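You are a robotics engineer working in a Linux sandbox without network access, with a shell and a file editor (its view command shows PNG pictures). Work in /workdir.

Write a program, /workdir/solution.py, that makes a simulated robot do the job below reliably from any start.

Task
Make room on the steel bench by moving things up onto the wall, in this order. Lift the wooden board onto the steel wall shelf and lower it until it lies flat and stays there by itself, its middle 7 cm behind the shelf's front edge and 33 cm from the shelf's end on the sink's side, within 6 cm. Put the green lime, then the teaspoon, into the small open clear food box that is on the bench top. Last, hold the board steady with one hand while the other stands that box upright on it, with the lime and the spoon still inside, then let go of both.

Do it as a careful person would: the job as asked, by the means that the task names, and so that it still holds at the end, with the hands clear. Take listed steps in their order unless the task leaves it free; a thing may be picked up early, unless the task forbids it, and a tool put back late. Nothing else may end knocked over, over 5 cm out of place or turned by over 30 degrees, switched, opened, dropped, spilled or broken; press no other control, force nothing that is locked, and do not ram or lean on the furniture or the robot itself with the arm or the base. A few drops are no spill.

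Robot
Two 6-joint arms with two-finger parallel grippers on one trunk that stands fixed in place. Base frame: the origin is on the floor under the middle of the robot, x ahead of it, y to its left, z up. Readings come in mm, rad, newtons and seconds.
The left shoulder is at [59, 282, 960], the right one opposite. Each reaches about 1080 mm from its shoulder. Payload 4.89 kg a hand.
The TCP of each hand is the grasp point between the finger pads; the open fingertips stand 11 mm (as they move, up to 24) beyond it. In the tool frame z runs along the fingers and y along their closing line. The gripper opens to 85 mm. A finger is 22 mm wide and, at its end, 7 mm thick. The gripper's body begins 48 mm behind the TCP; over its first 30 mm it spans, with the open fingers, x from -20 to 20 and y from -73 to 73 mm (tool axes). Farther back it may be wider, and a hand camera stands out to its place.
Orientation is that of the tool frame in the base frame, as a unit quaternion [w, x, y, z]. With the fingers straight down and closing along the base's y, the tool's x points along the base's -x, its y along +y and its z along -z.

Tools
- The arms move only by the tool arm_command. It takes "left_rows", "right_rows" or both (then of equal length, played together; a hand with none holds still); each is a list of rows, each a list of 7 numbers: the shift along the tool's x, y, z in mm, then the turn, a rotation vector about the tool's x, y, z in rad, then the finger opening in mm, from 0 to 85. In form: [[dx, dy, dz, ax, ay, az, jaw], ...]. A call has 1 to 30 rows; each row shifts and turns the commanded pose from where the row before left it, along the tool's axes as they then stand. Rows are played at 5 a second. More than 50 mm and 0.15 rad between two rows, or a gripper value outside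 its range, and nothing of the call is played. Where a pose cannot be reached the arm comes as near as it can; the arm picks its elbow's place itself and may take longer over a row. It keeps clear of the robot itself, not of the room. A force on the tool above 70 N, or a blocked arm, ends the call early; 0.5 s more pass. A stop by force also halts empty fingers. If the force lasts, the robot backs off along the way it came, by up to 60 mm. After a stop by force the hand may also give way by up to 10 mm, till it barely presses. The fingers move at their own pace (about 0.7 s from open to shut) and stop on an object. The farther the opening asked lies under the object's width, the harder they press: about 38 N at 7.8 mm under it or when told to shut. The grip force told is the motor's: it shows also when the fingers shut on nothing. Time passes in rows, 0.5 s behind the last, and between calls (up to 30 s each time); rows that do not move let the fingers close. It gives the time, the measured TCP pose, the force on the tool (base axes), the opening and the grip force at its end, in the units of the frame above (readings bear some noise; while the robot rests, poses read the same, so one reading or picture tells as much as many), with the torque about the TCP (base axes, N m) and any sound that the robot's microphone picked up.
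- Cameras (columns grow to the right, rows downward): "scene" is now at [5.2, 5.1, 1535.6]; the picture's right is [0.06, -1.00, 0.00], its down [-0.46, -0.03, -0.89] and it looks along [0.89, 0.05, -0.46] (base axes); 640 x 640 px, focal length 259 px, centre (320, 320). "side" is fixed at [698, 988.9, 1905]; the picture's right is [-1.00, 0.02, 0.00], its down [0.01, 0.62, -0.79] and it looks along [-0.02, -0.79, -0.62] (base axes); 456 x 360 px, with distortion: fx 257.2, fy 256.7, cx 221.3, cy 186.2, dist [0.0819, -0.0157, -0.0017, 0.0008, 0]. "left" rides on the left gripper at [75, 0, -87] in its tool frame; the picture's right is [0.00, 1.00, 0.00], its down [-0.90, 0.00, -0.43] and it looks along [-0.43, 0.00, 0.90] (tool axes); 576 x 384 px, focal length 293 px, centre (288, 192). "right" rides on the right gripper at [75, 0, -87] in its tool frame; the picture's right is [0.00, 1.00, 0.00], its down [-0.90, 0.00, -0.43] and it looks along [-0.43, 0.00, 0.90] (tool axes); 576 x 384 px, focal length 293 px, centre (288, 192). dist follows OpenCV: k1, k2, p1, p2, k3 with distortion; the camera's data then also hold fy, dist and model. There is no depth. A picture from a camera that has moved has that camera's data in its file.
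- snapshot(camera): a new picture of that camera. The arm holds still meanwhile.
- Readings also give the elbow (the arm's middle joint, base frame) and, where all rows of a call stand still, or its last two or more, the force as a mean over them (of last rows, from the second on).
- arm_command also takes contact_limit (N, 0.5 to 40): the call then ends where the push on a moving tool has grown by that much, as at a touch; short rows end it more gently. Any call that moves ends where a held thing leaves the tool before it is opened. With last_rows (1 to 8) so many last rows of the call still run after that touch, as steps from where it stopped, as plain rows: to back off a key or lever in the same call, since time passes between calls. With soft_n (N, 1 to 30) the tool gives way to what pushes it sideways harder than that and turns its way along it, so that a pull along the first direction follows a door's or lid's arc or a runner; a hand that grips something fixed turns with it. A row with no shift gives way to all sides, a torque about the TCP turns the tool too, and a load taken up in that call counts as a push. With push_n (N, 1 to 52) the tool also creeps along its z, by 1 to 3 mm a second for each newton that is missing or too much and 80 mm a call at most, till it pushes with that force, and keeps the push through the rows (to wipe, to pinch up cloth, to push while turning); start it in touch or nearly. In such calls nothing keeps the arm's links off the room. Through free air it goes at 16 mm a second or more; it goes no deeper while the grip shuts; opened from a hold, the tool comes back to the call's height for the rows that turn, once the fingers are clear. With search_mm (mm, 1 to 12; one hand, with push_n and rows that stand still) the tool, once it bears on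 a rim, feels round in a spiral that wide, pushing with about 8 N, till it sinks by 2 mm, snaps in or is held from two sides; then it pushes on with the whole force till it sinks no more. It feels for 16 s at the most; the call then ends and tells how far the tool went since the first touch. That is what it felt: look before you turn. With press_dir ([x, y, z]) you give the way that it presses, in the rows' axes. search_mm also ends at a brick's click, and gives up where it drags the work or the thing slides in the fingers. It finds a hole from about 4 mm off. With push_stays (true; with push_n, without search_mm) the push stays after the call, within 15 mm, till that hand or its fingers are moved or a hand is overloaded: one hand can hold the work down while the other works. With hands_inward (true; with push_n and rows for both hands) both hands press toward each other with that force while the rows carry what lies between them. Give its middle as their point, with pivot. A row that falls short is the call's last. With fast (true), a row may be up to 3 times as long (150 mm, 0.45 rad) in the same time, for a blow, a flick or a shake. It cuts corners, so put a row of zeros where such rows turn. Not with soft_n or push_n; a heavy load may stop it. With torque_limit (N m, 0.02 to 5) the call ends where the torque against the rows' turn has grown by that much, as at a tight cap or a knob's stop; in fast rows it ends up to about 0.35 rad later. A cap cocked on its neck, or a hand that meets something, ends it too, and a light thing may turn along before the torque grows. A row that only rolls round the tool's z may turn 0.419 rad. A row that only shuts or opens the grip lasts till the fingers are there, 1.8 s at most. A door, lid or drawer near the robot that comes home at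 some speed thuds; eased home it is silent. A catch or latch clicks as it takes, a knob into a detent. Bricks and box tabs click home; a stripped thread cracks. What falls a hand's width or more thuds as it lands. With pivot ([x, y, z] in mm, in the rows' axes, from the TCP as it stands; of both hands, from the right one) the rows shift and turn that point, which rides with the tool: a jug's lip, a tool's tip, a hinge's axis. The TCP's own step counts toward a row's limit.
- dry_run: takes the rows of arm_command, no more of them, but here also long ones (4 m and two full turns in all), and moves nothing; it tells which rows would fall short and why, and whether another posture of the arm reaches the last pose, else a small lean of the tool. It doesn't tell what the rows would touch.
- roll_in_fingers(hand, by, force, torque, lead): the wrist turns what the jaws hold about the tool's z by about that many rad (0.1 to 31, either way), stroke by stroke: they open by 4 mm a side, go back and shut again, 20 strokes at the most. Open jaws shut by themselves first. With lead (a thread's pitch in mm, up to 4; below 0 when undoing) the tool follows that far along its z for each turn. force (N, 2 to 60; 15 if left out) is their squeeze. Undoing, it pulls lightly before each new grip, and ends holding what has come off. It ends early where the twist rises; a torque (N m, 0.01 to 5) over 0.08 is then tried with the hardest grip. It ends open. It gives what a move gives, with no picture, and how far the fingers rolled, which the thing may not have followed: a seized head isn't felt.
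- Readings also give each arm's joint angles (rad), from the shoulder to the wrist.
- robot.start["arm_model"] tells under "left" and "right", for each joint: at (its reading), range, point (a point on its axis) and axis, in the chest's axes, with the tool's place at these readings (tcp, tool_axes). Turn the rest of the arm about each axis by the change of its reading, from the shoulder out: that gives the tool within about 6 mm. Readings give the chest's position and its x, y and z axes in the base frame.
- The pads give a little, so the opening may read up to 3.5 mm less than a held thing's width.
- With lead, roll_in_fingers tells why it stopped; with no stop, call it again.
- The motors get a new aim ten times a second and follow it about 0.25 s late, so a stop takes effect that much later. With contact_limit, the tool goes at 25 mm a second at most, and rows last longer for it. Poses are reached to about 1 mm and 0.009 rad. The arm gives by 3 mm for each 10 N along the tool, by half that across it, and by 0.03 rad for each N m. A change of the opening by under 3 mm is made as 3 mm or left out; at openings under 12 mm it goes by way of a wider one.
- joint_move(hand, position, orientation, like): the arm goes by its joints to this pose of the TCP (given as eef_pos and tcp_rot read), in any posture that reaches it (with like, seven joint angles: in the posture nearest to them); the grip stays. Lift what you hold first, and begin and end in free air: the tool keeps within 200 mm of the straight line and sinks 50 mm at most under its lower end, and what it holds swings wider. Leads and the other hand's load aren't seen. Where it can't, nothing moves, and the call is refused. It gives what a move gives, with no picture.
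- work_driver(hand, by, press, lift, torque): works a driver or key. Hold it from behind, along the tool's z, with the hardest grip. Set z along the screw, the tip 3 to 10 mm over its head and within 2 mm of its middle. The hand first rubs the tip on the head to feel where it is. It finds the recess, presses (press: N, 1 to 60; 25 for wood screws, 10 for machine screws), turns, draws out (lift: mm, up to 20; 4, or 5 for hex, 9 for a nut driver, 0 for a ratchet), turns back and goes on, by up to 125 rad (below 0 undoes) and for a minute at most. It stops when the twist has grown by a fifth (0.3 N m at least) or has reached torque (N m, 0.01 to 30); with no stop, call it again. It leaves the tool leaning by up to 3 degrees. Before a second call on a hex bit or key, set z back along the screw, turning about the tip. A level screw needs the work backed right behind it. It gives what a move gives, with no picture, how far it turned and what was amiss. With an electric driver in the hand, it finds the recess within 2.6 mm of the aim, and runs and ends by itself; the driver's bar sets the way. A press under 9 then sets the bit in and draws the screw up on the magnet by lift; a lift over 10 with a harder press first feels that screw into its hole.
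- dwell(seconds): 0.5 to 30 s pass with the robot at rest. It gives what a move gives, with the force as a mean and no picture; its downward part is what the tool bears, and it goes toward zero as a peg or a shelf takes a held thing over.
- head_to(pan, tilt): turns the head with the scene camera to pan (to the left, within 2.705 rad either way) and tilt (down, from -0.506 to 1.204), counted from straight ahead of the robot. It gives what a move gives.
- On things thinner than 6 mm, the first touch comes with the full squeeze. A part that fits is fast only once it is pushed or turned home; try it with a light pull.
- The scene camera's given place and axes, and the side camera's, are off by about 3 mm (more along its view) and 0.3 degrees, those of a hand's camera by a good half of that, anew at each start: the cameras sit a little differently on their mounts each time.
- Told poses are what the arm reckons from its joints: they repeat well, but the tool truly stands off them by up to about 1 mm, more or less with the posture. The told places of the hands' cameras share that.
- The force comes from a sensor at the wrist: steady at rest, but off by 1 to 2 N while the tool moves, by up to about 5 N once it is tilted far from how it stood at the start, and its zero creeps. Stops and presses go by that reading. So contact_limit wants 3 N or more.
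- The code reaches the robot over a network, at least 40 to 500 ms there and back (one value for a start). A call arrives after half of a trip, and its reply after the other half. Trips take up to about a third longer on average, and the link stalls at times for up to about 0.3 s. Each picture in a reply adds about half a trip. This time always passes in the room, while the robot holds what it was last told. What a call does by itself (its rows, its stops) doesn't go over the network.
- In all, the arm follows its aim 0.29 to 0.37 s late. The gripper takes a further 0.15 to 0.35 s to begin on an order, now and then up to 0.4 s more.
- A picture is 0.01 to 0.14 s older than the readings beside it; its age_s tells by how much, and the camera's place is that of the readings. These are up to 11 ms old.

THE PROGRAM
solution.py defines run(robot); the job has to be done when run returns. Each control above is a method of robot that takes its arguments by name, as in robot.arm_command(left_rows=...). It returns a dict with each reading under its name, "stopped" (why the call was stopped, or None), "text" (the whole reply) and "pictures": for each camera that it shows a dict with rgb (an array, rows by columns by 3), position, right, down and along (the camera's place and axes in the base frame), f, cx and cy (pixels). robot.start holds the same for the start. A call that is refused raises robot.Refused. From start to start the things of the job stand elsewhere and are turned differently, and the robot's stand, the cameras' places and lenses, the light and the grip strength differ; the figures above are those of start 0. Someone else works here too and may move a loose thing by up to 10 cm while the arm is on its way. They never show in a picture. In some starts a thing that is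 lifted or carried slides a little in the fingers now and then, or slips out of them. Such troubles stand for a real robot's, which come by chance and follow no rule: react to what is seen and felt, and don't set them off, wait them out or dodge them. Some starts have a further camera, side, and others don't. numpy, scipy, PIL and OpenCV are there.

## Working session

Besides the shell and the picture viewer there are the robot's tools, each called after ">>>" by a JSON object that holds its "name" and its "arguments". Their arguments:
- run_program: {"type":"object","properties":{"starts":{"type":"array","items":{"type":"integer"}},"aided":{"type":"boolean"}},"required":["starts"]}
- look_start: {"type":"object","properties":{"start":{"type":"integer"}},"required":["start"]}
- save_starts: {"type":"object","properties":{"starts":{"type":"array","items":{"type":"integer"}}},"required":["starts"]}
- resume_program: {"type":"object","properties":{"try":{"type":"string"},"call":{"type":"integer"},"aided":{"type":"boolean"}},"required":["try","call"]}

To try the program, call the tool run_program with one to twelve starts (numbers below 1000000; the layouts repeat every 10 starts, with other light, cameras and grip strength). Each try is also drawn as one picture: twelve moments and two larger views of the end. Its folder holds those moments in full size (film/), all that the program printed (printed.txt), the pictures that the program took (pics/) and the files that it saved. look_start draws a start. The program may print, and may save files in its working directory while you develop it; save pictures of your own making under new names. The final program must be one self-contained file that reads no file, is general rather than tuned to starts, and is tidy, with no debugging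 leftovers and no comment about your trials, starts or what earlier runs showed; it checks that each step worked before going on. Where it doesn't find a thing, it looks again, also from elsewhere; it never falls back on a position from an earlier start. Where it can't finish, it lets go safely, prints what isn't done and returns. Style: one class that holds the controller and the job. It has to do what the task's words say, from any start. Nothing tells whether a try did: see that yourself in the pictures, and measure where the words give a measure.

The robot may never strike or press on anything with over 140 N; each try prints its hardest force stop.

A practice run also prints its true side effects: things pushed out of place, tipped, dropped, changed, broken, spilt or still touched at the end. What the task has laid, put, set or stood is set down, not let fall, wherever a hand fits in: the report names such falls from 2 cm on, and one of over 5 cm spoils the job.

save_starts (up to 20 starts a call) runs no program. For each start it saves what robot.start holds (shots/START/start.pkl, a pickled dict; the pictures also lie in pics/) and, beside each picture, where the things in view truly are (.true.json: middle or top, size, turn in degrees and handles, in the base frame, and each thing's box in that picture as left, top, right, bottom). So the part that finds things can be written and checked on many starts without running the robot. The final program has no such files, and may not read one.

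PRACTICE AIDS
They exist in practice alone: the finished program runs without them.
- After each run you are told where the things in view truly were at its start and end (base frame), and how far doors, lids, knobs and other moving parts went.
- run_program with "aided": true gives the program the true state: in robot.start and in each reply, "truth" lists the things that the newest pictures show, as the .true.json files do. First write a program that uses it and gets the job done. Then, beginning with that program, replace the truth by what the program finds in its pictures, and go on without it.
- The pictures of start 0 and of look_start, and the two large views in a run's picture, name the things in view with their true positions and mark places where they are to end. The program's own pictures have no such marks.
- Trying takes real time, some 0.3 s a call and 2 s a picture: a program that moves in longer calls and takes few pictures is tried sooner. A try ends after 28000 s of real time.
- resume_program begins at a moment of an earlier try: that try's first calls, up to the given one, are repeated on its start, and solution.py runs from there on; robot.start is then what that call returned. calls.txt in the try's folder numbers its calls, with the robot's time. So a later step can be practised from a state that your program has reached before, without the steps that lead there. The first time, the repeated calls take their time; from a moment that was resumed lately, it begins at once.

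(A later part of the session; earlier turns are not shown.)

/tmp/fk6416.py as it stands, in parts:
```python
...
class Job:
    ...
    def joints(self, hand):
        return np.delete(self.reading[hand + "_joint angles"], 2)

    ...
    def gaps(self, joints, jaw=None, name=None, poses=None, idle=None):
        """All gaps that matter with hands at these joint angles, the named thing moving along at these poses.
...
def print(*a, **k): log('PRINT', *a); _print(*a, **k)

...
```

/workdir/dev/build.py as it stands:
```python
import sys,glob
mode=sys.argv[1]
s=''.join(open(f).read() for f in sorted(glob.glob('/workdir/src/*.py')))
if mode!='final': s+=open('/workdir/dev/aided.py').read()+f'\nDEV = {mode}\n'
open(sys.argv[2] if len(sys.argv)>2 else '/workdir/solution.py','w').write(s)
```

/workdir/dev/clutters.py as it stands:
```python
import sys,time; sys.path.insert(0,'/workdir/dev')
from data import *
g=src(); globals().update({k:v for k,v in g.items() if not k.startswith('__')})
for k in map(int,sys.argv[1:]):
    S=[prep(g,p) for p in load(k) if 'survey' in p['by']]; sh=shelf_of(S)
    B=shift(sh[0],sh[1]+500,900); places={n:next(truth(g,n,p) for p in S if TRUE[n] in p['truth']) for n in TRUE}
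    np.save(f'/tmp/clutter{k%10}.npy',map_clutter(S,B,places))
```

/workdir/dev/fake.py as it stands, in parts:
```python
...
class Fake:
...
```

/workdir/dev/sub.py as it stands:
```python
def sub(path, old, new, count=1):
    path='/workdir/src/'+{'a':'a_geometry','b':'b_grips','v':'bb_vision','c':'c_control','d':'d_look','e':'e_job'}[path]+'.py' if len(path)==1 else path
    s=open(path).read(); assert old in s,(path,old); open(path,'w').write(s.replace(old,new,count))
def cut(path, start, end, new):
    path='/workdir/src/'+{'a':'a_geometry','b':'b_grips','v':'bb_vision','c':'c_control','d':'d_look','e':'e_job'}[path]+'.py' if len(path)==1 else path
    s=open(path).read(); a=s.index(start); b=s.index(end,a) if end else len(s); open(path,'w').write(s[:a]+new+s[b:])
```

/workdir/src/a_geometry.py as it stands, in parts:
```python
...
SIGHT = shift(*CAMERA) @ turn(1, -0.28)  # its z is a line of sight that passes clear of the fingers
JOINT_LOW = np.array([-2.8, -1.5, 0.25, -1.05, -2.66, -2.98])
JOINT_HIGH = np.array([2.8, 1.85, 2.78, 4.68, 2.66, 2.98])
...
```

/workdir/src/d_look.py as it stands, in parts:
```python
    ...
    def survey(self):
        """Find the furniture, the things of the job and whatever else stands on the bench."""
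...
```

```bash
cd /workdir && cat > /tmp/w2.py <<'EOF'
s=open('/tmp/w1.py').read().split('rng=')[0]; exec(s)
class W(V):
    def travel(s,h,goal):
        try: super().travel(h,goal)
        except RuntimeError:
            print('fail',h,s.joints(h).round(2),goal.round(2)); 
            for q in (s.joints(h),goal): print(s.gaps({h:q[None]})[0].round())
            raise
    def hand_view(s,*a):
        r=super().hand_view(*a); print(len(r),a[0][:3,3].round(),s.joints('left').round(2)); return r
j=W(Fake(2)); j.e=np.array([-4,-1,-1,5,0,-2.]); j.out=[]
try: j.survey()
except KeyError: pass
EOF
python /tmp/w2.py
```

```text
1 [ 376. -431.  899.] [-0.75 -0.45  1.65  1.2   1.57 -0.  ]
1 [ 376. -181.  899.] [-0.75 -0.45  1.65  1.2   1.57 -0.  ]
1 [376.  69. 899.] [ 0.66 -0.22  1.69  1.55  1.63  0.66]
1 [376. 319. 899.] [-0.15 -0.66  1.93  1.37  1.56 -0.15]
1 [376. 569. 899.] [-0.85 -0.4   1.76  1.33  1.61 -0.85]
fail left [-0.71 -0.41  1.77  1.32  1.6  -0.71] [-2.18 -0.54  1.58  0.33  1.06 -2.63]
[235. 167.  93. 235.  72. 440. 278. 191. 279. 228.  90. 188. 532. 399.  45. 122. 238. 141.  49.  67. 242.]
[325.  68. 117. 248. 192. 577. 385. 313. 424. 344. 227. 298. 663. 468.  20. 189. 307. 220. 118.  44. 362.]
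0 [ 596.  519. 1069.] [-0.71 -0.41  1.77  1.32  1.6  -0.71]
fail left [-0.63 -0.48  1.8   1.28  1.6  -0.63] [-2.18 -0.54  1.58  0.33  1.06 -2.63]
[226. 162.  92. 235.  76. 455. 278. 204. 294. 240. 105. 188. 493. 414.  53. 137. 253. 156.  64.  77. 236.]
[325.  68. 117. 248. 192. 577. 385. 313. 424. 344. 227. 298. 663. 468.  20. 189. 307. 220. 118.  44. 362.]
0 [ 596.  519. 1069.] [-0.63 -0.48  1.8   1.28  1.6  -0.63]
fail left [-0.52 -0.53  1.82  1.25  1.6  -0.52] [-2.23 -0.78  1.93  0.26  1.03 -2.75]
[232. 159.  92. 235.  83. 470. 278. 217. 309. 253. 120. 188. 455. 429.  65. 151. 268. 171.  79.  90. 229.]
[309.  50.  90. 208. 221. 522. 301. 287. 362. 324. 172. 211. 565. 414.  25. 161. 253. 197.  64.  38. 324.]
0 [ 596.  469. 1069.] [-0.52 -0.53  1.82  1.25  1.6  -0.52]
1 [ 596.  419. 1069.] [ 0.62 -0.51  1.95  1.81  2.35  1.07]
1 [ 596.  119. 1069.] [ 1.08 -0.14  1.67  1.74  2.4   1.29]
1 [ 596.   19. 1069.] [ 0.54 -0.65  2.1   2.29  1.68  0.09]
1 [ 596. -331. 1069.] [-0.75 -0.45  1.65  1.2   1.57 -0.  ]
1 [ 596. -431. 1069.] [-0.75 -0.45  1.65  1.2   1.57 -0.  ]
```

```bash
cd /workdir && cat > /tmp/e3.py <<'EOF'
exec(open('/workdir/dev/sub.py').read())
sub('a','''JOINT_LOW = np.array([-2.8, -1.5, 0.25, -1.05, -2.66, -2.98])''','''JOINT_LOW = np.array([-1.6, -1.5, 0.25, -1.05, -2.66, -2.98])  # the shoulder doesn't swing on past the bench''')
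EOF
python /tmp/e3.py; python /tmp/w1.py
```

```text
2 [  2.   3.   1. -10.   5.   4.] 13 - - - - - -44/-114:5 -30/-161:5 8/-114:5 45/-3:5 53/-3:5 - - -
2 [-3.  2.  1.  2.  0.  4.] 13 - - - - - -43/-231:5 -29/-161:5 8/-114:5 44/-3:5 53/-3:5 - - -
2 [-4. -1. -1.  5.  0. -2.] 13 - - - - - -43/-229:5 -28/-159:5 9/-113:4 44/-1:5 53/-1:5 - - -
2 [-4. -1.  0. -2.  6.  8.] 13 - - - - - -43/-230:5 -28/-160:5 9/-114:4 44/-2:5 53/-2:5 - - -
2 [-14.  -8.  -0.  -3.   1.   2.] 13 - - - - - -40/-276:5 -26/-160:5 11/-160:4 44/-2:5 53/-2:5 - - -
2 [11. -4. -1. 16.  3.  5.] 13 - - - - - -58/-40:5 -29/-113:5 10/-113:4 46/-1:4 54/-1:5 - - -
1 [-3. -7.  0.  1. -6. -5.] 13 - - - - - -57/-41:5 -28/-2:5 9/-61:5 45/-2:5 54/-2:5 - 72/-2:4 -
1 [-0. -4. -0.  1.  0. -4.] 13 - - - - - -57/-40:5 -28/-2:5 8/-60:5 45/-2:5 54/-2:5 - 72/-2:4 -
3 [ 3.  4.  1. -7.  4. -4.] 13 - - - - - -58/60:5 -29/-3:5 7/-61:5 45/-3:5 53/-3:5 - - -
3 [ 4. -4.  2. -0. -6. -3.] 13 - - - - - -58/59:5 -29/-4:5 8/-62:5 45/-4:5 54/-4:5 - - -
8 [ 0.  1. -2. -9.  1. -4.] 13 - - - - - -58/-38:5 -29/0:5 7/-59:5 45/0:5 53/0:5 - - -
0 [ 1.  3. -3.  2.  6. -2.] 13 - - - - - -58/64:5 -29/2:5 7/2:5 44/2:5 53/1:5 - - -
```

```bash
cd /workdir && python dev/clutters.py 135 139 && for n in 0 1 2 3 4 6 7 8; do cp /tmp/clutter5.npy /tmp/clutter$n.npy; done; dev/fakes | grep -v Done; SEED=1 dev/fakes | grep -v Done; python dev/build.py Recorded
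```

```text
0 ok clock 541.0 cpu 35.5 takes 3 mishaps 0 views 28 jumps 0 missed 0
1 ok clock 523.3 cpu 31.1 takes 3 mishaps 0 views 28 jumps 0 missed 0
2 ok clock 651.7 cpu 54.5 takes 4 mishaps 0 views 32 jumps 0 missed 0
3 ok clock 646.8 cpu 40.1 takes 4 mishaps 0 views 30 jumps 0 missed 0
4 ok clock 605.7 cpu 36.1 takes 4 mishaps 0 views 30 jumps 0 missed 0
5 ok clock 607.9 cpu 40.9 takes 4 mishaps 0 views 30 jumps 0 missed 0
6 ok clock 665.4 cpu 32.0 takes 4 mishaps 0 views 30 jumps 0 missed 0
7 ok clock 614.9 cpu 34.6 takes 4 mishaps 0 views 30 jumps 0 missed 0
8 ok clock 659.9 cpu 35.6 takes 4 mishaps 0 views 30 jumps 0 missed 0
9 ok clock 631.4 cpu 37.2 takes 4 mishaps 0 views 30 jumps 0 missed 0
0 ok clock 585.5 cpu 31.0 takes 3 mishaps 0 views 30 jumps 0 missed 0
1 ok clock 566.9 cpu 35.2 takes 3 mishaps 0 views 30 jumps 0 missed 0
Mishap: there is no place from which the board could be lifted.
Mishap: there is no place from which the board could be lifted.
Mishap: there is no place from which the board could be lifted.
Mishap: there is no place from which the board could be lifted.
Mishap: there is no place from which the board could be lifted.
Mishap: there is no place from which the board could be lifted.
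Mishap: there is no place from which the board could be lifted.
Mishap: there is no place from which the board could be lifted.
Mishap: there is no place from which the board could be lifted.
Mishap: there is no place from which the board could be lifted.
Mishap: there is no place from which the board could be lifted.
Mishap: there is no place from which the board could be lifted.
Mishap: there is no place from which the board could be lifted.
Mishap: there is no place from which the board could be lifted.
Mishap: there is no place from which the board could be lifted.
Not done: lay the board in its place on the shelf; put the lime into the box; put the teaspoon into the box; stand the box on the board.
2 ok clock 555.6 cpu 64.7 takes 0 mishaps 15 views 74 jumps 0 missed 0
3 ok clock 653.0 cpu 36.7 takes 4 mishaps 0 views 30 jumps 0 missed 0
4 ok clock 588.9 cpu 33.8 takes 4 mishaps 0 views 30 jumps 0 missed 0
5 ok clock 602.9 cpu 43.8 takes 4 mishaps 0 views 30 jumps 0 missed 0
6 ok clock 647.8 cpu 31.6 takes 4 mishaps 0 views 30 jumps 0 missed 0
7 ok clock 612.2 cpu 34.9 takes 4 mishaps 0 views 30 jumps 0 missed 0
8 ok clock 673.6 cpu 38.7 takes 4 mishaps 0 views 30 jumps 0 missed 0
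9 ok clock 622.4 cpu 28.2 takes 4 mishaps 0 views 30 jumps 0 missed 0
```

>>> {"name": "run_program", "arguments": {"starts": [140,141,142,143,144,145,146,147,148,152], "aided": true}}

```text
start 140: the program ran to its end; ended at 913 s after 270 calls; force stops 0; side effects: none; picture: runs/020_start140/film.png
truly, at the start (base frame, mm): wooden board middle [660.0, -167.0, 911.0], turned 180.0 degrees; wall shelf top top [996.0, 20.0, 1410.0], turned -90.0 degrees; lime middle [663.0, -390.0, 923.0], turned -137.0 degrees; food box middle [675.0, 69.0, 930.0], turned -30.0 degrees; teaspoon middle [651.0, 523.0, 907.0], turned -11.0 degrees; board top [660.0, -167.0, 922.0], turned 180.0 degrees; blender speed dial middle [805.0, 470.0, 985.0], turned to 0.0 degrees (shut 0.0, open 120.0); blender lid middle [898.0, 470.0, 1262.0], turned -90.0 degrees; blender jug middle [898.0, 445.0, 1153.0], turned -90.0 degrees
truly, at the end (base frame, mm): wooden board middle [921.0, -142.0, 1421.0], turned -179.0 degrees; wall shelf top top [996.0, 20.0, 1410.0], turned -90.0 degrees; lime middle [878.0, -159.0, 1459.0], turned -85.0 degrees; food box middle [858.0, -159.0, 1462.0], turned 2.0 degrees; teaspoon middle [852.0, -154.0, 1470.0], turned -169.0 degrees; board top [921.0, -142.0, 1432.0], turned -179.0 degrees
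truly, parts that move: blender speed dial turns from 0 (shut) to 120 (open) degrees: 0 at the start, 0 to 0 on the way, 0 at the end; blender drive turns from 0 (shut) to 180 (open) degrees: -0 at the start, -0 to -0 on the way, -0 at the end
Mishap: the spoon was not carried all the way.
Done.

start 141: the program ran to its end; ended at 664 s after 215 calls; force stops 0; side effects: none; picture: runs/020_start141/film.png
truly, at the start (base frame, mm): wooden board middle [410.0, -117.0, 911.0], turned 180.0 degrees; wall shelf top top [746.0, 70.0, 1410.0], turned -90.0 degrees; lime middle [407.0, -376.0, 923.0], turned -113.0 degrees; food box middle [470.0, 118.0, 930.0], turned 136.0 degrees; teaspoon middle [421.0, 521.0, 907.0], turned -24.0 degrees; board top [410.0, -117.0, 922.0], turned 180.0 degrees; blender lid middle [648.0, 520.0, 1262.0], turned -90.0 degrees; blender jug middle [648.0, 495.0, 1153.0], turned -90.0 degrees; chilli jar middle [698.0, 260.0, 1460.0], turned -69.0 degrees; paprika jar middle [698.0, 330.0, 1460.0], turned -76.0 degrees; pestle middle [675.0, 174.0, 994.0], turned -94.0 degrees; oregano jar middle [698.0, 400.0, 1460.0], turned -83.0 degrees; blender drive middle [648.0, 520.0, 1046.0], turned to -0.0 degrees (shut 0.0, open 180.0); lid middle [698.0, 260.0, 1504.0], turned -69.0 degrees; lid middle [698.0, 330.0, 1504.0], turned -76.0 degrees; blender speed dial middle [555.0, 520.0, 985.0], turned to 0.0 degrees (shut 0.0, open 120.0)
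truly, at the end (base frame, mm): wooden board middle [671.0, -90.0, 1421.0], turned 179.0 degrees; wall shelf top top [746.0, 70.0, 1410.0], turned -90.0 degrees; lime middle [617.0, -91.0, 1459.0], turned -107.0 degrees; food box middle [639.0, -103.0, 1462.0], turned 157.0 degrees; teaspoon middle [645.0, -103.0, 1470.0], turned -24.0 degrees; board top [671.0, -90.0, 1432.0], turned 179.0 degrees; blender lid middle [648.0, 520.0, 1262.0], turned -90.0 degrees; blender jug middle [648.0, 495.0, 1153.0], turned -90.0 degrees; blender speed dial middle [555.0, 520.0, 985.0], turned to 0.0 degrees (shut 0.0, open 120.0); blender middle [648.0, 520.0, 975.0], turned -90.0 degrees; cumin jar middle [698.0, 470.0, 1460.0], turned -90.0 degrees; oregano jar middle [698.0, 400.0, 1460.0], turned -83.0 degrees; lid middle [698.0, 470.0, 1504.0], turned -90.0 degrees; paprika jar middle [698.0, 330.0, 1460.0], turned -76.0 degrees; lid middle [698.0, 400.0, 1504.0], turned -83.0 degrees
truly, parts that move: blender drive turns from 0 (shut) to 180 (open) degrees: -0 at the start, -0 to -0 on the way, -0 at the end; blender speed dial turns from 0 (shut) to 120 (open) degrees: 0 at the start, 0 to 0 on the way, 0 at the end
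Done.

start 142: the program ran to its end; ended at 1518 s after 547 calls; force stops 46, the hardest at 116 N; side effects: board tipped; hot sauce was pushed out of place; pressed on shelf with the arm or base; picture: runs/020_start142/film.png
truly, at the start (base frame, mm): wooden board middle [360.0, -117.0, 911.0], turned 180.0 degrees; wall shelf top top [696.0, 70.0, 1410.0], turned -90.0 degrees; lime middle [547.0, -421.0, 923.0], turned -88.0 degrees; food box middle [332.0, 157.0, 930.0], turned 75.0 degrees; teaspoon middle [406.0, 460.0, 907.0], turned -75.0 degrees; board top [360.0, -117.0, 922.0], turned 180.0 degrees; blender lid middle [598.0, 520.0, 1262.0], turned -90.0 degrees; blender jug middle [598.0, 495.0, 1153.0], turned -90.0 degrees; chilli jar middle [648.0, 260.0, 1460.0], turned -69.0 degrees; paprika jar middle [648.0, 330.0, 1460.0], turned -76.0 degrees; pestle middle [625.0, 174.0, 994.0], turned -94.0 degrees; blender speed dial middle [505.0, 520.0, 985.0], turned to 0.0 degrees (shut 0.0, open 120.0); oregano jar middle [648.0, 400.0, 1460.0], turned -83.0 degrees; lid middle [648.0, 260.0, 1504.0], turned -69.0 degrees; lid middle [648.0, 330.0, 1504.0], turned -76.0 degrees; mortar middle [622.0, 140.0, 945.0], turned -120.0 degrees
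truly, at the end (base frame, mm): wooden board middle [588.0, -122.0, 926.0], turned 3.0 degrees; wall shelf top top [696.0, 70.0, 1410.0], turned -90.0 degrees; lime middle [547.0, -421.0, 923.0], turned -88.0 degrees; food box middle [332.0, 157.0, 930.0], turned 75.0 degrees; teaspoon middle [406.0, 460.0, 907.0], turned -75.0 degrees; board top [588.0, -123.0, 916.0], turned 3.0 degrees; blender lid middle [598.0, 520.0, 1262.0], turned -90.0 degrees; blender jug middle [598.0, 495.0, 1153.0], turned -90.0 degrees; lid middle [709.0, -291.0, 918.0], turned 89.0 degrees; blender speed dial middle [505.0, 520.0, 985.0], turned to 0.0 degrees (shut 0.0, open 120.0); cumin jar middle [648.0, 470.0, 1460.0], turned -90.0 degrees; blender middle [598.0, 520.0, 975.0], turned -90.0 degrees; oregano jar middle [648.0, 400.0, 1460.0], turned -83.0 degrees; lid middle [648.0, 470.0, 1504.0], turned -90.0 degrees; paprika jar middle [648.0, 330.0, 1460.0], turned -76.0 degrees; lid middle [648.0, 400.0, 1504.0], turned -83.0 degrees
truly, parts that move: blender speed dial turns from 0 (shut) to 120 (open) degrees: 0 at the start, 0 to 0 on the way, 0 at the end; blender drive turns from 0 (shut) to 180 (open) degrees: -0 at the start, -0 to -0 on the way, -0 at the end
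Mishap: the board was not carried all the way.
Mishap: the right arm found no way.
Mishap: the right arm found no way.
Mishap: the left arm found no way.
Mishap: the right arm found no way.
Mishap: the right arm found no way.
Mishap: the left arm found no way.
Mishap: row 1 steps farther than a row can; nothing moved.
Mishap: the fingertips didn't find the board where it was.
Mishap: the left arm found no way.
Mishap: the left arm found no way.
Mishap: the left arm found no way.
Mishap: the left arm found no way.
Mishap: the left arm found no way.
Mishap: the fingertips didn't find the board where it was.
The arms are not back at rest: the right arm found no way.
Not done: lay the board in its place on the shelf; put the lime into the box; put the teaspoon into the box; stand the box on the board.

start 143: the program ran to its end; ended at 814 s after 264 calls; force stops 0; side effects: none; picture: runs/020_start143/film.png
truly, at the start (base frame, mm): wooden board middle [410.0, -67.0, 911.0], turned 180.0 degrees; wall shelf top top [746.0, 120.0, 1410.0], turned -90.0 degrees; lime middle [386.0, -347.0, 923.0], turned -73.0 degrees; food box middle [339.0, 427.0, 930.0], turned -80.0 degrees; teaspoon middle [508.0, 358.0, 907.0], turned 81.0 degrees; board top [410.0, -67.0, 922.0], turned 180.0 degrees; chilli jar middle [698.0, 310.0, 1460.0], turned -69.0 degrees; pestle middle [675.0, 224.0, 994.0], turned -94.0 degrees; paprika jar middle [698.0, 380.0, 1460.0], turned -76.0 degrees; blender lid middle [648.0, 570.0, 1262.0], turned -90.0 degrees; blender jug middle [648.0, 545.0, 1153.0], turned -90.0 degrees; lid middle [698.0, 310.0, 1504.0], turned -69.0 degrees; oregano jar middle [698.0, 450.0, 1460.0], turned -83.0 degrees; mortar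 middle [672.0, 190.0, 945.0], turned -120.0 degrees; lid middle [698.0, 380.0, 1504.0], turned -76.0 degrees; blender drive middle [648.0, 570.0, 1046.0], turned to -0.0 degrees (shut 0.0, open 180.0)
truly, at the end (base frame, mm): wooden board middle [675.0, -42.0, 1421.0], turned -180.0 degrees; wall shelf top top [746.0, 120.0, 1410.0], turned -90.0 degrees; lime middle [639.0, -103.0, 1459.0], turned 171.0 degrees; food box middle [641.0, -80.0, 1462.0], turned 70.0 degrees; teaspoon middle [655.0, -78.0, 1470.0], turned 74.0 degrees; board top [675.0, -42.0, 1432.0], turned -180.0 degrees; blender lid middle [648.0, 570.0, 1262.0], turned -90.0 degrees; blender jug middle [648.0, 545.0, 1153.0], turned -90.0 degrees; blender speed dial middle [555.0, 570.0, 985.0], turned to 0.0 degrees (shut 0.0, open 120.0); cumin jar middle [698.0, 520.0, 1460.0], turned -90.0 degrees; blender middle [648.0, 570.0, 975.0], turned -90.0 degrees; oregano jar middle [698.0, 450.0, 1460.0], turned -83.0 degrees; paprika jar middle [698.0, 380.0, 1460.0], turned -76.0 degrees; lid middle [698.0, 520.0, 1504.0], turned -90.0 degrees; lid middle [698.0, 450.0, 1504.0], turned -83.0 degrees; chilli jar middle [698.0, 310.0, 1460.0], turned -69.0 degrees
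truly, parts that move: blender drive turns from 0 (shut) to 180 (open) degrees: -0 at the start, -0 to -0 on the way, -0 at the end; blender speed dial turns from 0 (shut) to 120 (open) degrees: 0 at the start, 0 to 0 on the way, 0 at the end
Done.

start 144: the program ran to its end; ended at 3282 s after 966 calls; force stops 0; side effects: board tipped; food box tipped; food box/cap was pushed out of place; board is still touched; picture: runs/020_start144/film.png
truly, at the start (base frame, mm): wooden board middle [410.0, -117.0, 911.0], turned 180.0 degrees; wall shelf top top [746.0, 70.0, 1410.0], turned -90.0 degrees; lime middle [560.0, -446.0, 923.0], turned -57.0 degrees; food box middle [557.0, 372.0, 930.0], turned -177.0 degrees; teaspoon middle [481.0, 157.0, 907.0], turned -129.0 degrees; board top [410.0, -117.0, 922.0], turned 180.0 degrees; blender lid middle [648.0, 520.0, 1262.0], turned -90.0 degrees; blender jug middle [648.0, 495.0, 1153.0], turned -90.0 degrees; chilli jar middle [698.0, 260.0, 1460.0], turned -69.0 degrees; paprika jar middle [698.0, 330.0, 1460.0], turned -76.0 degrees; pestle middle [675.0, 174.0, 994.0], turned -94.0 degrees; oregano jar middle [698.0, 400.0, 1460.0], turned -83.0 degrees; blender drive middle [648.0, 520.0, 1046.0], turned to -0.0 degrees (shut 0.0, open 180.0); lid middle [698.0, 260.0, 1504.0], turned -69.0 degrees; lid middle [698.0, 330.0, 1504.0], turned -76.0 degrees; blender speed dial middle [555.0, 520.0, 985.0], turned to 0.0 degrees (shut 0.0, open 120.0)
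truly, at the end (base frame, mm): wooden board middle [117.0, -143.0, 808.0], turned 0.0 degrees; wall shelf top top [746.0, 70.0, 1410.0], turned -90.0 degrees; lime middle [878.0, -231.0, 924.0], turned 120.0 degrees; food box middle [57.0, -1295.0, 41.0], turned -97.0 degrees; teaspoon middle [456.0, -26.0, 907.0], turned -94.0 degrees; board top [117.0, -143.0, 797.0], turned 0.0 degrees; blender lid middle [648.0, 520.0, 1262.0], turned -90.0 degrees; blender jug middle [648.0, 495.0, 1153.0], turned -90.0 degrees; blender speed dial middle [555.0, 520.0, 985.0], turned to 0.0 degrees (shut 0.0, open 120.0); blender middle [648.0, 520.0, 975.0], turned -90.0 degrees; cumin jar middle [698.0, 470.0, 1460.0], turned -90.0 degrees; oregano jar middle [698.0, 400.0, 1460.0], turned -83.0 degrees; lid middle [698.0, 470.0, 1504.0], turned -90.0 degrees; paprika jar middle [698.0, 330.0, 1460.0], turned -76.0 degrees; lid middle [698.0, 400.0, 1504.0], turned -83.0 degrees
truly, parts that move: blender drive turns from 0 (shut) to 180 (open) degrees: -0 at the start, -0 to -0 on the way, -0 at the end; blender speed dial turns from 0 (shut) to 120 (open) degrees: 0 at the start, 0 to 0 on the way, 0 at the end
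Mishap: the box was not carried all the way.
Mishap: no hand can take the box where it has to go.
Mishap: the right arm found no way.
Mishap: the right arm found no way.
Mishap: the right arm found no way.
Mishap: the right arm found no way.
Mishap: the right arm found no way.
Mishap: the right arm found no way.
Mishap: the right arm found no way.
Mishap: the right arm found no way.
Mishap: the right arm found no way.
Mishap: the right arm found no way.
Not done: lay the board in its place on the shelf; put the lime into the box; stand the box on the board.

start 145: the program ran to its end; ended at 1092 s after 382 calls; force stops 0; side effects: none; picture: runs/020_start145/film.png
truly, at the start (base frame, mm): wooden board middle [410.0, -117.0, 911.0], turned 180.0 degrees; wall shelf top top [746.0, 70.0, 1410.0], turned -90.0 degrees; lime middle [331.0, -505.0, 923.0], turned 79.0 degrees; food box middle [464.0, 240.0, 930.0], turned 16.0 degrees; teaspoon middle [646.0, 355.0, 907.0], turned 35.0 degrees; board top [410.0, -117.0, 922.0], turned 180.0 degrees; blender lid middle [648.0, 520.0, 1262.0], turned -90.0 degrees; blender jug middle [648.0, 495.0, 1153.0], turned -90.0 degrees; chilli jar middle [698.0, 260.0, 1460.0], turned -69.0 degrees; paprika jar middle [698.0, 330.0, 1460.0], turned -76.0 degrees; pestle middle [675.0, 174.0, 994.0], turned -94.0 degrees; oregano jar middle [698.0, 400.0, 1460.0], turned -83.0 degrees; blender drive middle [648.0, 520.0, 1046.0], turned to -0.0 degrees (shut 0.0, open 180.0); lid middle [698.0, 260.0, 1504.0], turned -69.0 degrees; lid middle [698.0, 330.0, 1504.0], turned -76.0 degrees; blender speed dial middle [555.0, 520.0, 985.0], turned to 0.0 degrees (shut 0.0, open 120.0)
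truly, at the end (base frame, mm): wooden board middle [673.0, -105.0, 1421.0], turned 180.0 degrees; wall shelf top top [746.0, 70.0, 1410.0], turned -90.0 degrees; lime middle [621.0, -139.0, 1460.0], turned 108.0 degrees; food box middle [590.0, -145.0, 1462.0], turned 1.0 degrees; teaspoon middle [585.0, -144.0, 1469.0], turned -162.0 degrees; board top [673.0, -105.0, 1432.0], turned 180.0 degrees; blender lid middle [648.0, 520.0, 1262.0], turned -90.0 degrees; blender jug middle [648.0, 495.0, 1153.0], turned -90.0 degrees; blender speed dial middle [555.0, 520.0, 985.0], turned to 0.0 degrees (shut 0.0, open 120.0); blender middle [648.0, 520.0, 975.0], turned -90.0 degrees; cumin jar middle [698.0, 470.0, 1460.0], turned -90.0 degrees; oregano jar middle [698.0, 400.0, 1460.0], turned -83.0 degrees; lid middle [698.0, 470.0, 1504.0], turned -90.0 degrees; paprika jar middle [698.0, 330.0, 1460.0], turned -76.0 degrees; lid middle [698.0, 400.0, 1504.0], turned -83.0 degrees
truly, parts that move: blender drive turns from 0 (shut) to 180 (open) degrees: -0 at the start, -0 to -0 on the way, -0 at the end; blender speed dial turns from 0 (shut) to 120 (open) degrees: 0 at the start, 0 to 0 on the way, 0 at the end
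Mishap: the spoon was not carried all the way.
Mishap: the spoon was not carried all the way.
Done.

start 146: the program ran to its end; ended at 851 s after 272 calls; force stops 0; side effects: none; picture: runs/020_start146/film.png
truly, at the start (base frame, mm): wooden board middle [510.0, -117.0, 911.0], turned 180.0 degrees; wall shelf top top [846.0, 70.0, 1410.0], turned -90.0 degrees; lime middle [498.0, -439.0, 923.0], turned 140.0 degrees; food box middle [475.0, 281.0, 930.0], turned 64.0 degrees; teaspoon middle [515.0, 486.0, 907.0], turned 11.0 degrees; board top [510.0, -117.0, 922.0], turned 180.0 degrees; blender lid middle [748.0, 520.0, 1262.0], turned -90.0 degrees; blender jug middle [748.0, 495.0, 1153.0], turned -90.0 degrees; chilli jar middle [798.0, 260.0, 1460.0], turned -69.0 degrees; paprika jar middle [798.0, 330.0, 1460.0], turned -76.0 degrees; blender speed dial middle [655.0, 520.0, 985.0], turned to 0.0 degrees (shut 0.0, open 120.0); pestle middle [775.0, 174.0, 994.0], turned -94.0 degrees; oregano jar middle [798.0, 400.0, 1460.0], turned -83.0 degrees; lid middle [798.0, 260.0, 1504.0], turned -69.0 degrees; lid middle [798.0, 330.0, 1504.0], turned -76.0 degrees; cumin jar middle [798.0, 470.0, 1460.0], turned -90.0 degrees
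truly, at the end (base frame, mm): wooden board middle [768.0, -95.0, 1421.0], turned -179.0 degrees; wall shelf top top [846.0, 70.0, 1410.0], turned -90.0 degrees; lime middle [726.0, -136.0, 1459.0], turned 5.0 degrees; food box middle [735.0, -115.0, 1462.0], turned -111.0 degrees; teaspoon middle [751.0, -112.0, 1467.0], turned 89.0 degrees; board top [768.0, -95.0, 1432.0], turned -179.0 degrees; blender lid middle [748.0, 520.0, 1262.0], turned -90.0 degrees; blender speed dial middle [655.0, 520.0, 985.0], turned to 0.0 degrees (shut 0.0, open 120.0); blender jug middle [748.0, 495.0, 1153.0], turned -90.0 degrees
truly, parts that move: blender speed dial turns from 0 (shut) to 120 (open) degrees: 0 at the start, 0 to 0 on the way, 0 at the end; blender drive turns from 0 (shut) to 180 (open) degrees: -0 at the start, -0 to -0 on the way, -0 at the end
Done.

start 147: the program ran to its end; ended at 809 s after 276 calls; force stops 0; side effects: none; picture: runs/020_start147/film.png
truly, at the start (base frame, mm): wooden board middle [410.0, -117.0, 911.0], turned 180.0 degrees; wall shelf top top [746.0, 70.0, 1410.0], turned -90.0 degrees; lime middle [566.0, -315.0, 923.0], turned -45.0 degrees; food box middle [476.0, 176.0, 930.0], turned 179.0 degrees; teaspoon middle [490.0, 471.0, 907.0], turned -135.0 degrees; board top [410.0, -117.0, 922.0], turned 180.0 degrees; blender lid middle [648.0, 520.0, 1262.0], turned -90.0 degrees; blender jug middle [648.0, 495.0, 1153.0], turned -90.0 degrees; chilli jar middle [698.0, 260.0, 1460.0], turned -69.0 degrees; paprika jar middle [698.0, 330.0, 1460.0], turned -76.0 degrees; pestle middle [675.0, 174.0, 994.0], turned -94.0 degrees; oregano jar middle [698.0, 400.0, 1460.0], turned -83.0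 degrees; blender drive middle [648.0, 520.0, 1046.0], turned to -0.0 degrees (shut 0.0, open 180.0); lid middle [698.0, 260.0, 1504.0], turned -69.0 degrees; lid middle [698.0, 330.0, 1504.0], turned -76.0 degrees; blender speed dial middle [555.0, 520.0, 985.0], turned to 0.0 degrees (shut 0.0, open 120.0)
truly, at the end (base frame, mm): wooden board middle [680.0, -103.0, 1421.0], turned 180.0 degrees; wall shelf top top [746.0, 70.0, 1410.0], turned -90.0 degrees; lime middle [651.0, -141.0, 1459.0], turned 170.0 degrees; food box middle [655.0, -117.0, 1462.0], turned 74.0 degrees; teaspoon middle [673.0, -116.0, 1464.0], turned 89.0 degrees; board top [680.0, -103.0, 1432.0], turned 180.0 degrees; blender lid middle [648.0, 520.0, 1262.0], turned -90.0 degrees; blender jug middle [648.0, 495.0, 1153.0], turned -90.0 degrees; blender speed dial middle [555.0, 520.0, 985.0], turned to 0.0 degrees (shut 0.0, open 120.0); blender middle [648.0, 520.0, 975.0], turned -90.0 degrees; cumin jar middle [698.0, 470.0, 1460.0], turned -90.0 degrees; oregano jar middle [698.0, 400.0, 1460.0], turned -83.0 degrees; lid middle [698.0, 470.0, 1504.0], turned -90.0 degrees; paprika jar middle [698.0, 330.0, 1460.0], turned -76.0 degrees; lid middle [698.0, 400.0, 1504.0], turned -83.0 degrees
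truly, parts that move: blender drive turns from 0 (shut) to 180 (open) degrees: -0 at the start, -0 to -0 on the way, -0 at the end; blender speed dial turns from 0 (shut) to 120 (open) degrees: 0 at the start, 0 to 0 on the way, 0 at the end
Done.

start 148: the program ran to its end; ended at 882 s after 282 calls; force stops 0; side effects: none; picture: runs/020_start148/film.png
truly, at the start (base frame, mm): wooden board middle [460.0, -117.0, 911.0], turned 180.0 degrees; wall shelf top top [796.0, 70.0, 1410.0], turned -90.0 degrees; lime middle [448.0, -447.0, 923.0], turned -2.0 degrees; food box middle [467.0, 367.0, 930.0], turned -146.0 degrees; teaspoon middle [693.0, 327.0, 907.0], turned 26.0 degrees; board top [460.0, -117.0, 922.0], turned 180.0 degrees; blender lid middle [698.0, 520.0, 1262.0], turned -90.0 degrees; blender jug middle [698.0, 495.0, 1153.0], turned -90.0 degrees; chilli jar middle [748.0, 260.0, 1460.0], turned -69.0 degrees; paprika jar middle [748.0, 330.0, 1460.0], turned -76.0 degrees; pestle middle [725.0, 174.0, 994.0], turned -94.0 degrees; oregano jar middle [748.0, 400.0, 1460.0], turned -83.0 degrees; blender drive middle [698.0, 520.0, 1046.0], turned to -0.0 degrees (shut 0.0, open 180.0); blender speed dial middle [605.0, 520.0, 985.0], turned to 0.0 degrees (shut 0.0, open 120.0); lid middle [748.0, 260.0, 1504.0], turned -69.0 degrees; lid middle [748.0, 330.0, 1504.0], turned -76.0 degrees
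truly, at the end (base frame, mm): wooden board middle [727.0, -101.0, 1421.0], turned -180.0 degrees; wall shelf top top [796.0, 70.0, 1410.0], turned -90.0 degrees; lime middle [720.0, -115.0, 1459.0], turned 86.0 degrees; food box middle [694.0, -119.0, 1462.0], turned -179.0 degrees; teaspoon middle [692.0, -119.0, 1470.0], turned -172.0 degrees; board top [727.0, -101.0, 1432.0], turned -180.0 degrees; blender lid middle [698.0, 520.0, 1262.0], turned -90.0 degrees; blender speed dial middle [605.0, 520.0, 985.0], turned to 0.0 degrees (shut 0.0, open 120.0); blender jug middle [698.0, 495.0, 1153.0], turned -90.0 degrees; blender middle [698.0, 520.0, 975.0], turned -90.0 degrees; cumin jar middle [748.0, 470.0, 1460.0], turned -90.0 degrees
truly, parts that move: blender drive turns from 0 (shut) to 180 (open) degrees: -0 at the start, -0 to -0 on the way, -0 at the end; blender speed dial turns from 0 (shut) to 120 (open) degrees: 0 at the start, 0 to 0 on the way, 0 at the end
Done.

start 152: the program ran to its end; ended at 884 s after 313 calls; force stops 0; side effects: none; picture: runs/020_start152/film.png
truly, at the start (base frame, mm): wooden board middle [360.0, -117.0, 911.0], turned 180.0 degrees; wall shelf top top [696.0, 70.0, 1410.0], turned -90.0 degrees; lime middle [547.0, -421.0, 923.0], turned -88.0 degrees; food box middle [332.0, 157.0, 930.0], turned 75.0 degrees; teaspoon middle [406.0, 460.0, 907.0], turned -75.0 degrees; board top [360.0, -117.0, 922.0], turned 180.0 degrees; blender lid middle [598.0, 520.0, 1262.0], turned -90.0 degrees; blender jug middle [598.0, 495.0, 1153.0], turned -90.0 degrees; chilli jar middle [648.0, 260.0, 1460.0], turned -69.0 degrees; paprika jar middle [648.0, 330.0, 1460.0], turned -76.0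 degrees; pestle middle [625.0, 174.0, 994.0], turned -94.0 degrees; blender speed dial middle [505.0, 520.0, 985.0], turned to 0.0 degrees (shut 0.0, open 120.0); oregano jar middle [648.0, 400.0, 1460.0], turned -83.0 degrees; blender drive middle [598.0, 520.0, 1046.0], turned to -0.0 degrees (shut 0.0, open 180.0); lid middle [648.0, 260.0, 1504.0], turned -69.0 degrees; lid middle [648.0, 330.0, 1504.0], turned -76.0 degrees
truly, at the end (base frame, mm): wooden board middle [623.0, -96.0, 1421.0], turned -180.0 degrees; wall shelf top top [696.0, 70.0, 1410.0], turned -90.0 degrees; lime middle [608.0, -132.0, 1459.0], turned -94.0 degrees; food box middle [588.0, -135.0, 1462.0], turned 1.0 degrees; teaspoon middle [584.0, -134.0, 1472.0], turned -177.0 degrees; board top [623.0, -96.0, 1432.0], turned -180.0 degrees; blender lid middle [598.0, 520.0, 1262.0], turned -90.0 degrees; blender jug middle [598.0, 495.0, 1153.0], turned -90.0 degrees; blender speed dial middle [505.0, 520.0, 985.0], turned to 0.0 degrees (shut 0.0, open 120.0); cumin jar middle [648.0, 470.0, 1460.0], turned -90.0 degrees; blender middle [598.0, 520.0, 975.0], turned -90.0 degrees; oregano jar middle [648.0, 400.0, 1460.0], turned -83.0 degrees; lid middle [648.0, 470.0, 1504.0], turned -90.0 degrees; paprika jar middle [648.0, 330.0, 1460.0], turned -76.0 degrees; lid middle [648.0, 400.0, 1504.0], turned -83.0 degrees; lid middle [648.0, 330.0, 1504.0], turned -76.0 degrees
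truly, parts that move: blender speed dial turns from 0 (shut) to 120 (open) degrees: 0 at the start, 0 to 0 on the way, 0 at the end; blender drive turns from 0 (shut) to 180 (open) degrees: -0 at the start, -0 to -0 on the way, -0 at the end
Done.
```

```bash
cd /workdir; L() { sed 's/right/R/g; s/left/L/g; s/\. / /g; s/  */ /g; s/: the force on the tool changed.*as the tool got/ CONTACT/; s/ q\[[^]]*\]//g' | cut -c1-330; }; grep -B19 -A8 -m1 "PRINT Mishap" runs/020_start142/log.txt | L
```

```text
still_there board R
 view 18 R [ 161 -198 909.] [0.58 0.81 0 ]
 view 19 scene [ -22 -21 1490.] [ 0.49 -0.16 -0.86]
 fit board 2 0.97 err [5 4 0 0]
close R board
 t272.0 n6 R p[201 -91 911.] F[5.7, 1.0, 0.1] M[0.19, -0.44, 0.41] w22.0 g22.8
 t280.5 n33 R p[ 270 -91 1105.] F[2.1, 1.0, -8.1] M[-0.02, 0.25, 0.2] w22.0 g23.1
pinch L [ 9.11 111.29 11 0.8 -0 ]
 t283.1 n6 L p[ 358 512 1240.] F[-0.7, 0.3, -0.3] M[-0.05, -0.11, -0.01] w52.4 g0.0
 t286.1 n8 L p[ 286 468 1202.] F[-0.3, 1.3, 0.2] M[-0.18, -0.04, 0.03] w52.4 g0.0
 t297.4 n47 L p[ 368 39 1035.] F[-1.6, -1.5, -0.1] M[0.1, -0.1, 0.31] w52.4 g0.0
 t298.8 n2 L p[ 369 39 1035.] F[-1.7, -1.4, -0.1] M[0.11, -0.09, 0.3] w52.4 g0.0
 t302.5 n10 L p[ 406 -6 1008.] F[-2.4, -1.4, -0.3] M[0.07, -0.16, 0.37] w52.4 g0.1
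close L board
 t305.3 n6 L p[ 406 -6 1008.] F[-1.4, -1.4, 0.7] M[0.22, -0.29, 0.47] w22.0 g23.6
 t307.7 n7 R p[ 256 -91 1140.] F[7.5, -1.7, -10.8] M[0.5, 0.54, 0.18] w22.0 g22.4 | L p[ 391 -6 1041.] F[-4.8, 0.2, -5.7] M[0.37, 0.13, -0.03] w22.0 g23.4
carry board [ 400.32 -146.51 1426.64 0 0 ]
 t311.6 n12 R p[ 246 -107 1283.] F[8.8, 0.4, -8.6] M[0.35, 0.08, 0.19] w22.3 g22.7 | L p[ 404 -23 1230.] F[-5.4, -1.2, -8.6] M[0.83, 0.25, 0.06] w22.0 g22.9
 t315.5 n13 SHORT stopped in row 13 (L hand): the held thing L the tool; the commanded pose is now the measured one R p[ 244 -118 1440.] F[8.7, -0.4, -5.5] M[0.69, 0.21, 0.18] w38.9 g22.8 | L p[ 408 -35 1416.] F[-7.8, 1.5, -10.2] M[0.77, 0.52, 0.31] w42.8 g22.8
PRINT Mishap: the board was not carried all the way.
let_go
release R
 t318.4 n6 SHORT stopped in row 6 (L hand): the held thing L the tool; the commanded pose is now the measured one ['heard: thud'] R p[ 244 -119 1439.] F[6.0, 1.2, -2.5] M[0.14, -0.29, 0.26] w52.4 g0.2
 t320.5 n6 R p[ 188 -149 1441.] F[6.0, 1.1, -3.3] M[0.21, -0.38, 0.25] w52.4 g0.0
release L
 t323.3 n6 L p[ 407 -34 1423.] F[-2.2, -1.9, -0.6] M[0.01, -0.05, 0.42] w52.0 g0.1
 t325.6 n6 L p[ 362 12 1427.] F[-1.4, -2.4, -0.2] M[0.06, 0.0, 0.39] w52.0 g0.0
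take_stock
```

```bash
cd /workdir && L() { sed 's/right/R/g; s/left/L/g; s/\. / /g; s/  */ /g; s/: the force on the tool changed.*as the tool got/ CONTACT/; s/ q\[[^]]*\]//g; s/ M\[[^]]*\]//' | cut -c1-230; }; for k in 144 140 145; do echo == $k; grep -B6 -A7 "PRINT Mishap: the .* was not carried" runs/020_start$k/log.txt | L; done
```

```text
== 144
 t683.7 n6 R p[501 -99 959.] F[-0.1, 0.3, 1.6] w7.0 g20.9
 t685.6 n6 R p[502 -99 983.] F[-0.9, 0.3, -1.0] w7.0 g21.4
carry box [ 587.83 -144.54 1454.89 -0.01 0 ]
 t698.2 n34 R p[ 388 -423 1451.] F[-0.8, -0.7, -1.8] w9.3 g20.0
 t701.4 n13 R p[ 483 -329 1506.] F[-0.5, -1.5, -1.5] w9.3 g20.9
 t705.6 n17 SHORT R p[ 537 -190 1538.] F[-10.8, -14.0, 57.0] w14.7 g20.9
PRINT Mishap: the box was not carried all the way.
let_go
release R
 t707.6 n6 R p[ 549 -185 1518.] F[0.0, -2.9, 8.1] w40.0 g5.4
 t709.5 n4 SHORT stopped in row 4 (R hand): the held thing L the tool; the commanded pose is now the measured one R p[ 550 -184 1540.] F[0.1, -0.2, 1.6] w21.8 g0.0
release L
 t711.9 n6 L p[ 556 1 1421.] F[0.6, -3.0, 5.5] w51.5 g0.0
 t713.8 n6 L p[ 525 58 1420.] F[1.0, -2.9, 4.9] w51.5 g0.0
== 140
 t509.5 n2 L p[637 522 925.] F[-0.7, 0.6, 0.3] w34.3 g0.1
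close L spoon
 t512.3 n6 L p[637 522 925.] F[-1.0, 0.5, 0.2] w7.1 g38.1
 t514.5 n6 L p[636 522 950.] F[-0.4, 0.3, -1.0] w7.1 g38.5
carry spoon [ 674.01 69.19 1006.27 2.79 -0.7 ]
 t531.5 n61 SHORT stopped in row 30 (L hand): the held thing L the tool; the commanded pose is now the measured one L p[ 651 312 1009.] F[-1.0, 0.7, -0.1] w0.0 g28.4
PRINT Mishap: the spoon was not carried all the way.
let_go
release L
 t534.0 n6 L p[ 651 312 1009.] F[-1.0, 0.5, -0.1] w18.0 g0.1
 t536.6 n8 L p[ 651 311 1099.] F[0.0, 0.0, 0.5] w18.0 g0.0
take_stock
locate board
 t542.0 n21 L p[ 357 514 1243.] F[-0.8, -0.2, 0.1] w18.0 g0.0
== 145
 t617.1 n2 L p[636 348 926.] F[0.6, -1.2, -0.4] w34.0 g0.1
close L spoon
 t619.7 n6 L p[636 348 926.] F[0.5, -1.5, -0.3] w6.8 g29.4
 t621.6 n6 L p[636 348 952.] F[0.2, -0.9, -0.7] w6.8 g29.4
carry spoon [ 501.56 -41.08 1005.57 -2.42 -0.7 ]
 t625.8 n32 SHORT stopped in row 15 (L hand): the held thing L the tool; the commanded pose is now the measured one L p[ 588 314 1011.] F[0.2, -0.7, 0.1] w0.0 g22.8
PRINT Mishap: the spoon was not carried all the way.
let_go
release L
 t628.1 n6 L p[ 588 314 1010.] F[0.4, -0.8, -0.1] w18.0 g0.0
 t630.5 n8 L p[ 588 314 1100.] F[0.3, -0.7, -0.3] w18.0 g0.0
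take_stock
locate board
 t633.3 n6 L p[ 588 314 1100.] F[0.3, -0.4, -0.2] w85.1 g0.0
--
 t741.3 n2 L p[563 319 925.] F[0.4, -0.5, 0.5] w34.0 g0.2
close L spoon
 t743.8 n6 L p[563 319 926.] F[0.3, -0.5, 0.6] w5.9 g27.6
 t745.7 n6 L p[563 319 951.] F[-0.3, -0.6, -0.6] w5.9 g27.8
carry spoon [ 501.56 -41.08 1005.57 -2.42 -0.7 ]
 t750.3 n40 SHORT stopped in row 16 (L hand): the held thing L the tool; the commanded pose is now the measured one L p[537 225 984.] F[0.1, 0.0, -0.1] w0.0 g22.7
PRINT Mishap: the spoon was not carried all the way.
let_go
release L
 t752.6 n6 L p[537 225 984.] F[0.1, -0.3, 0.3] w18.0 g0.0
 t754.9 n8 L p[ 537 224 1075.] F[0.1, -0.3, -0.1] w18.0 g0.0
take_stock
locate board
 t757.8 n6 L p[ 537 224 1074.] F[0.0, -0.5, -0.2] w84.8 g0.0
```

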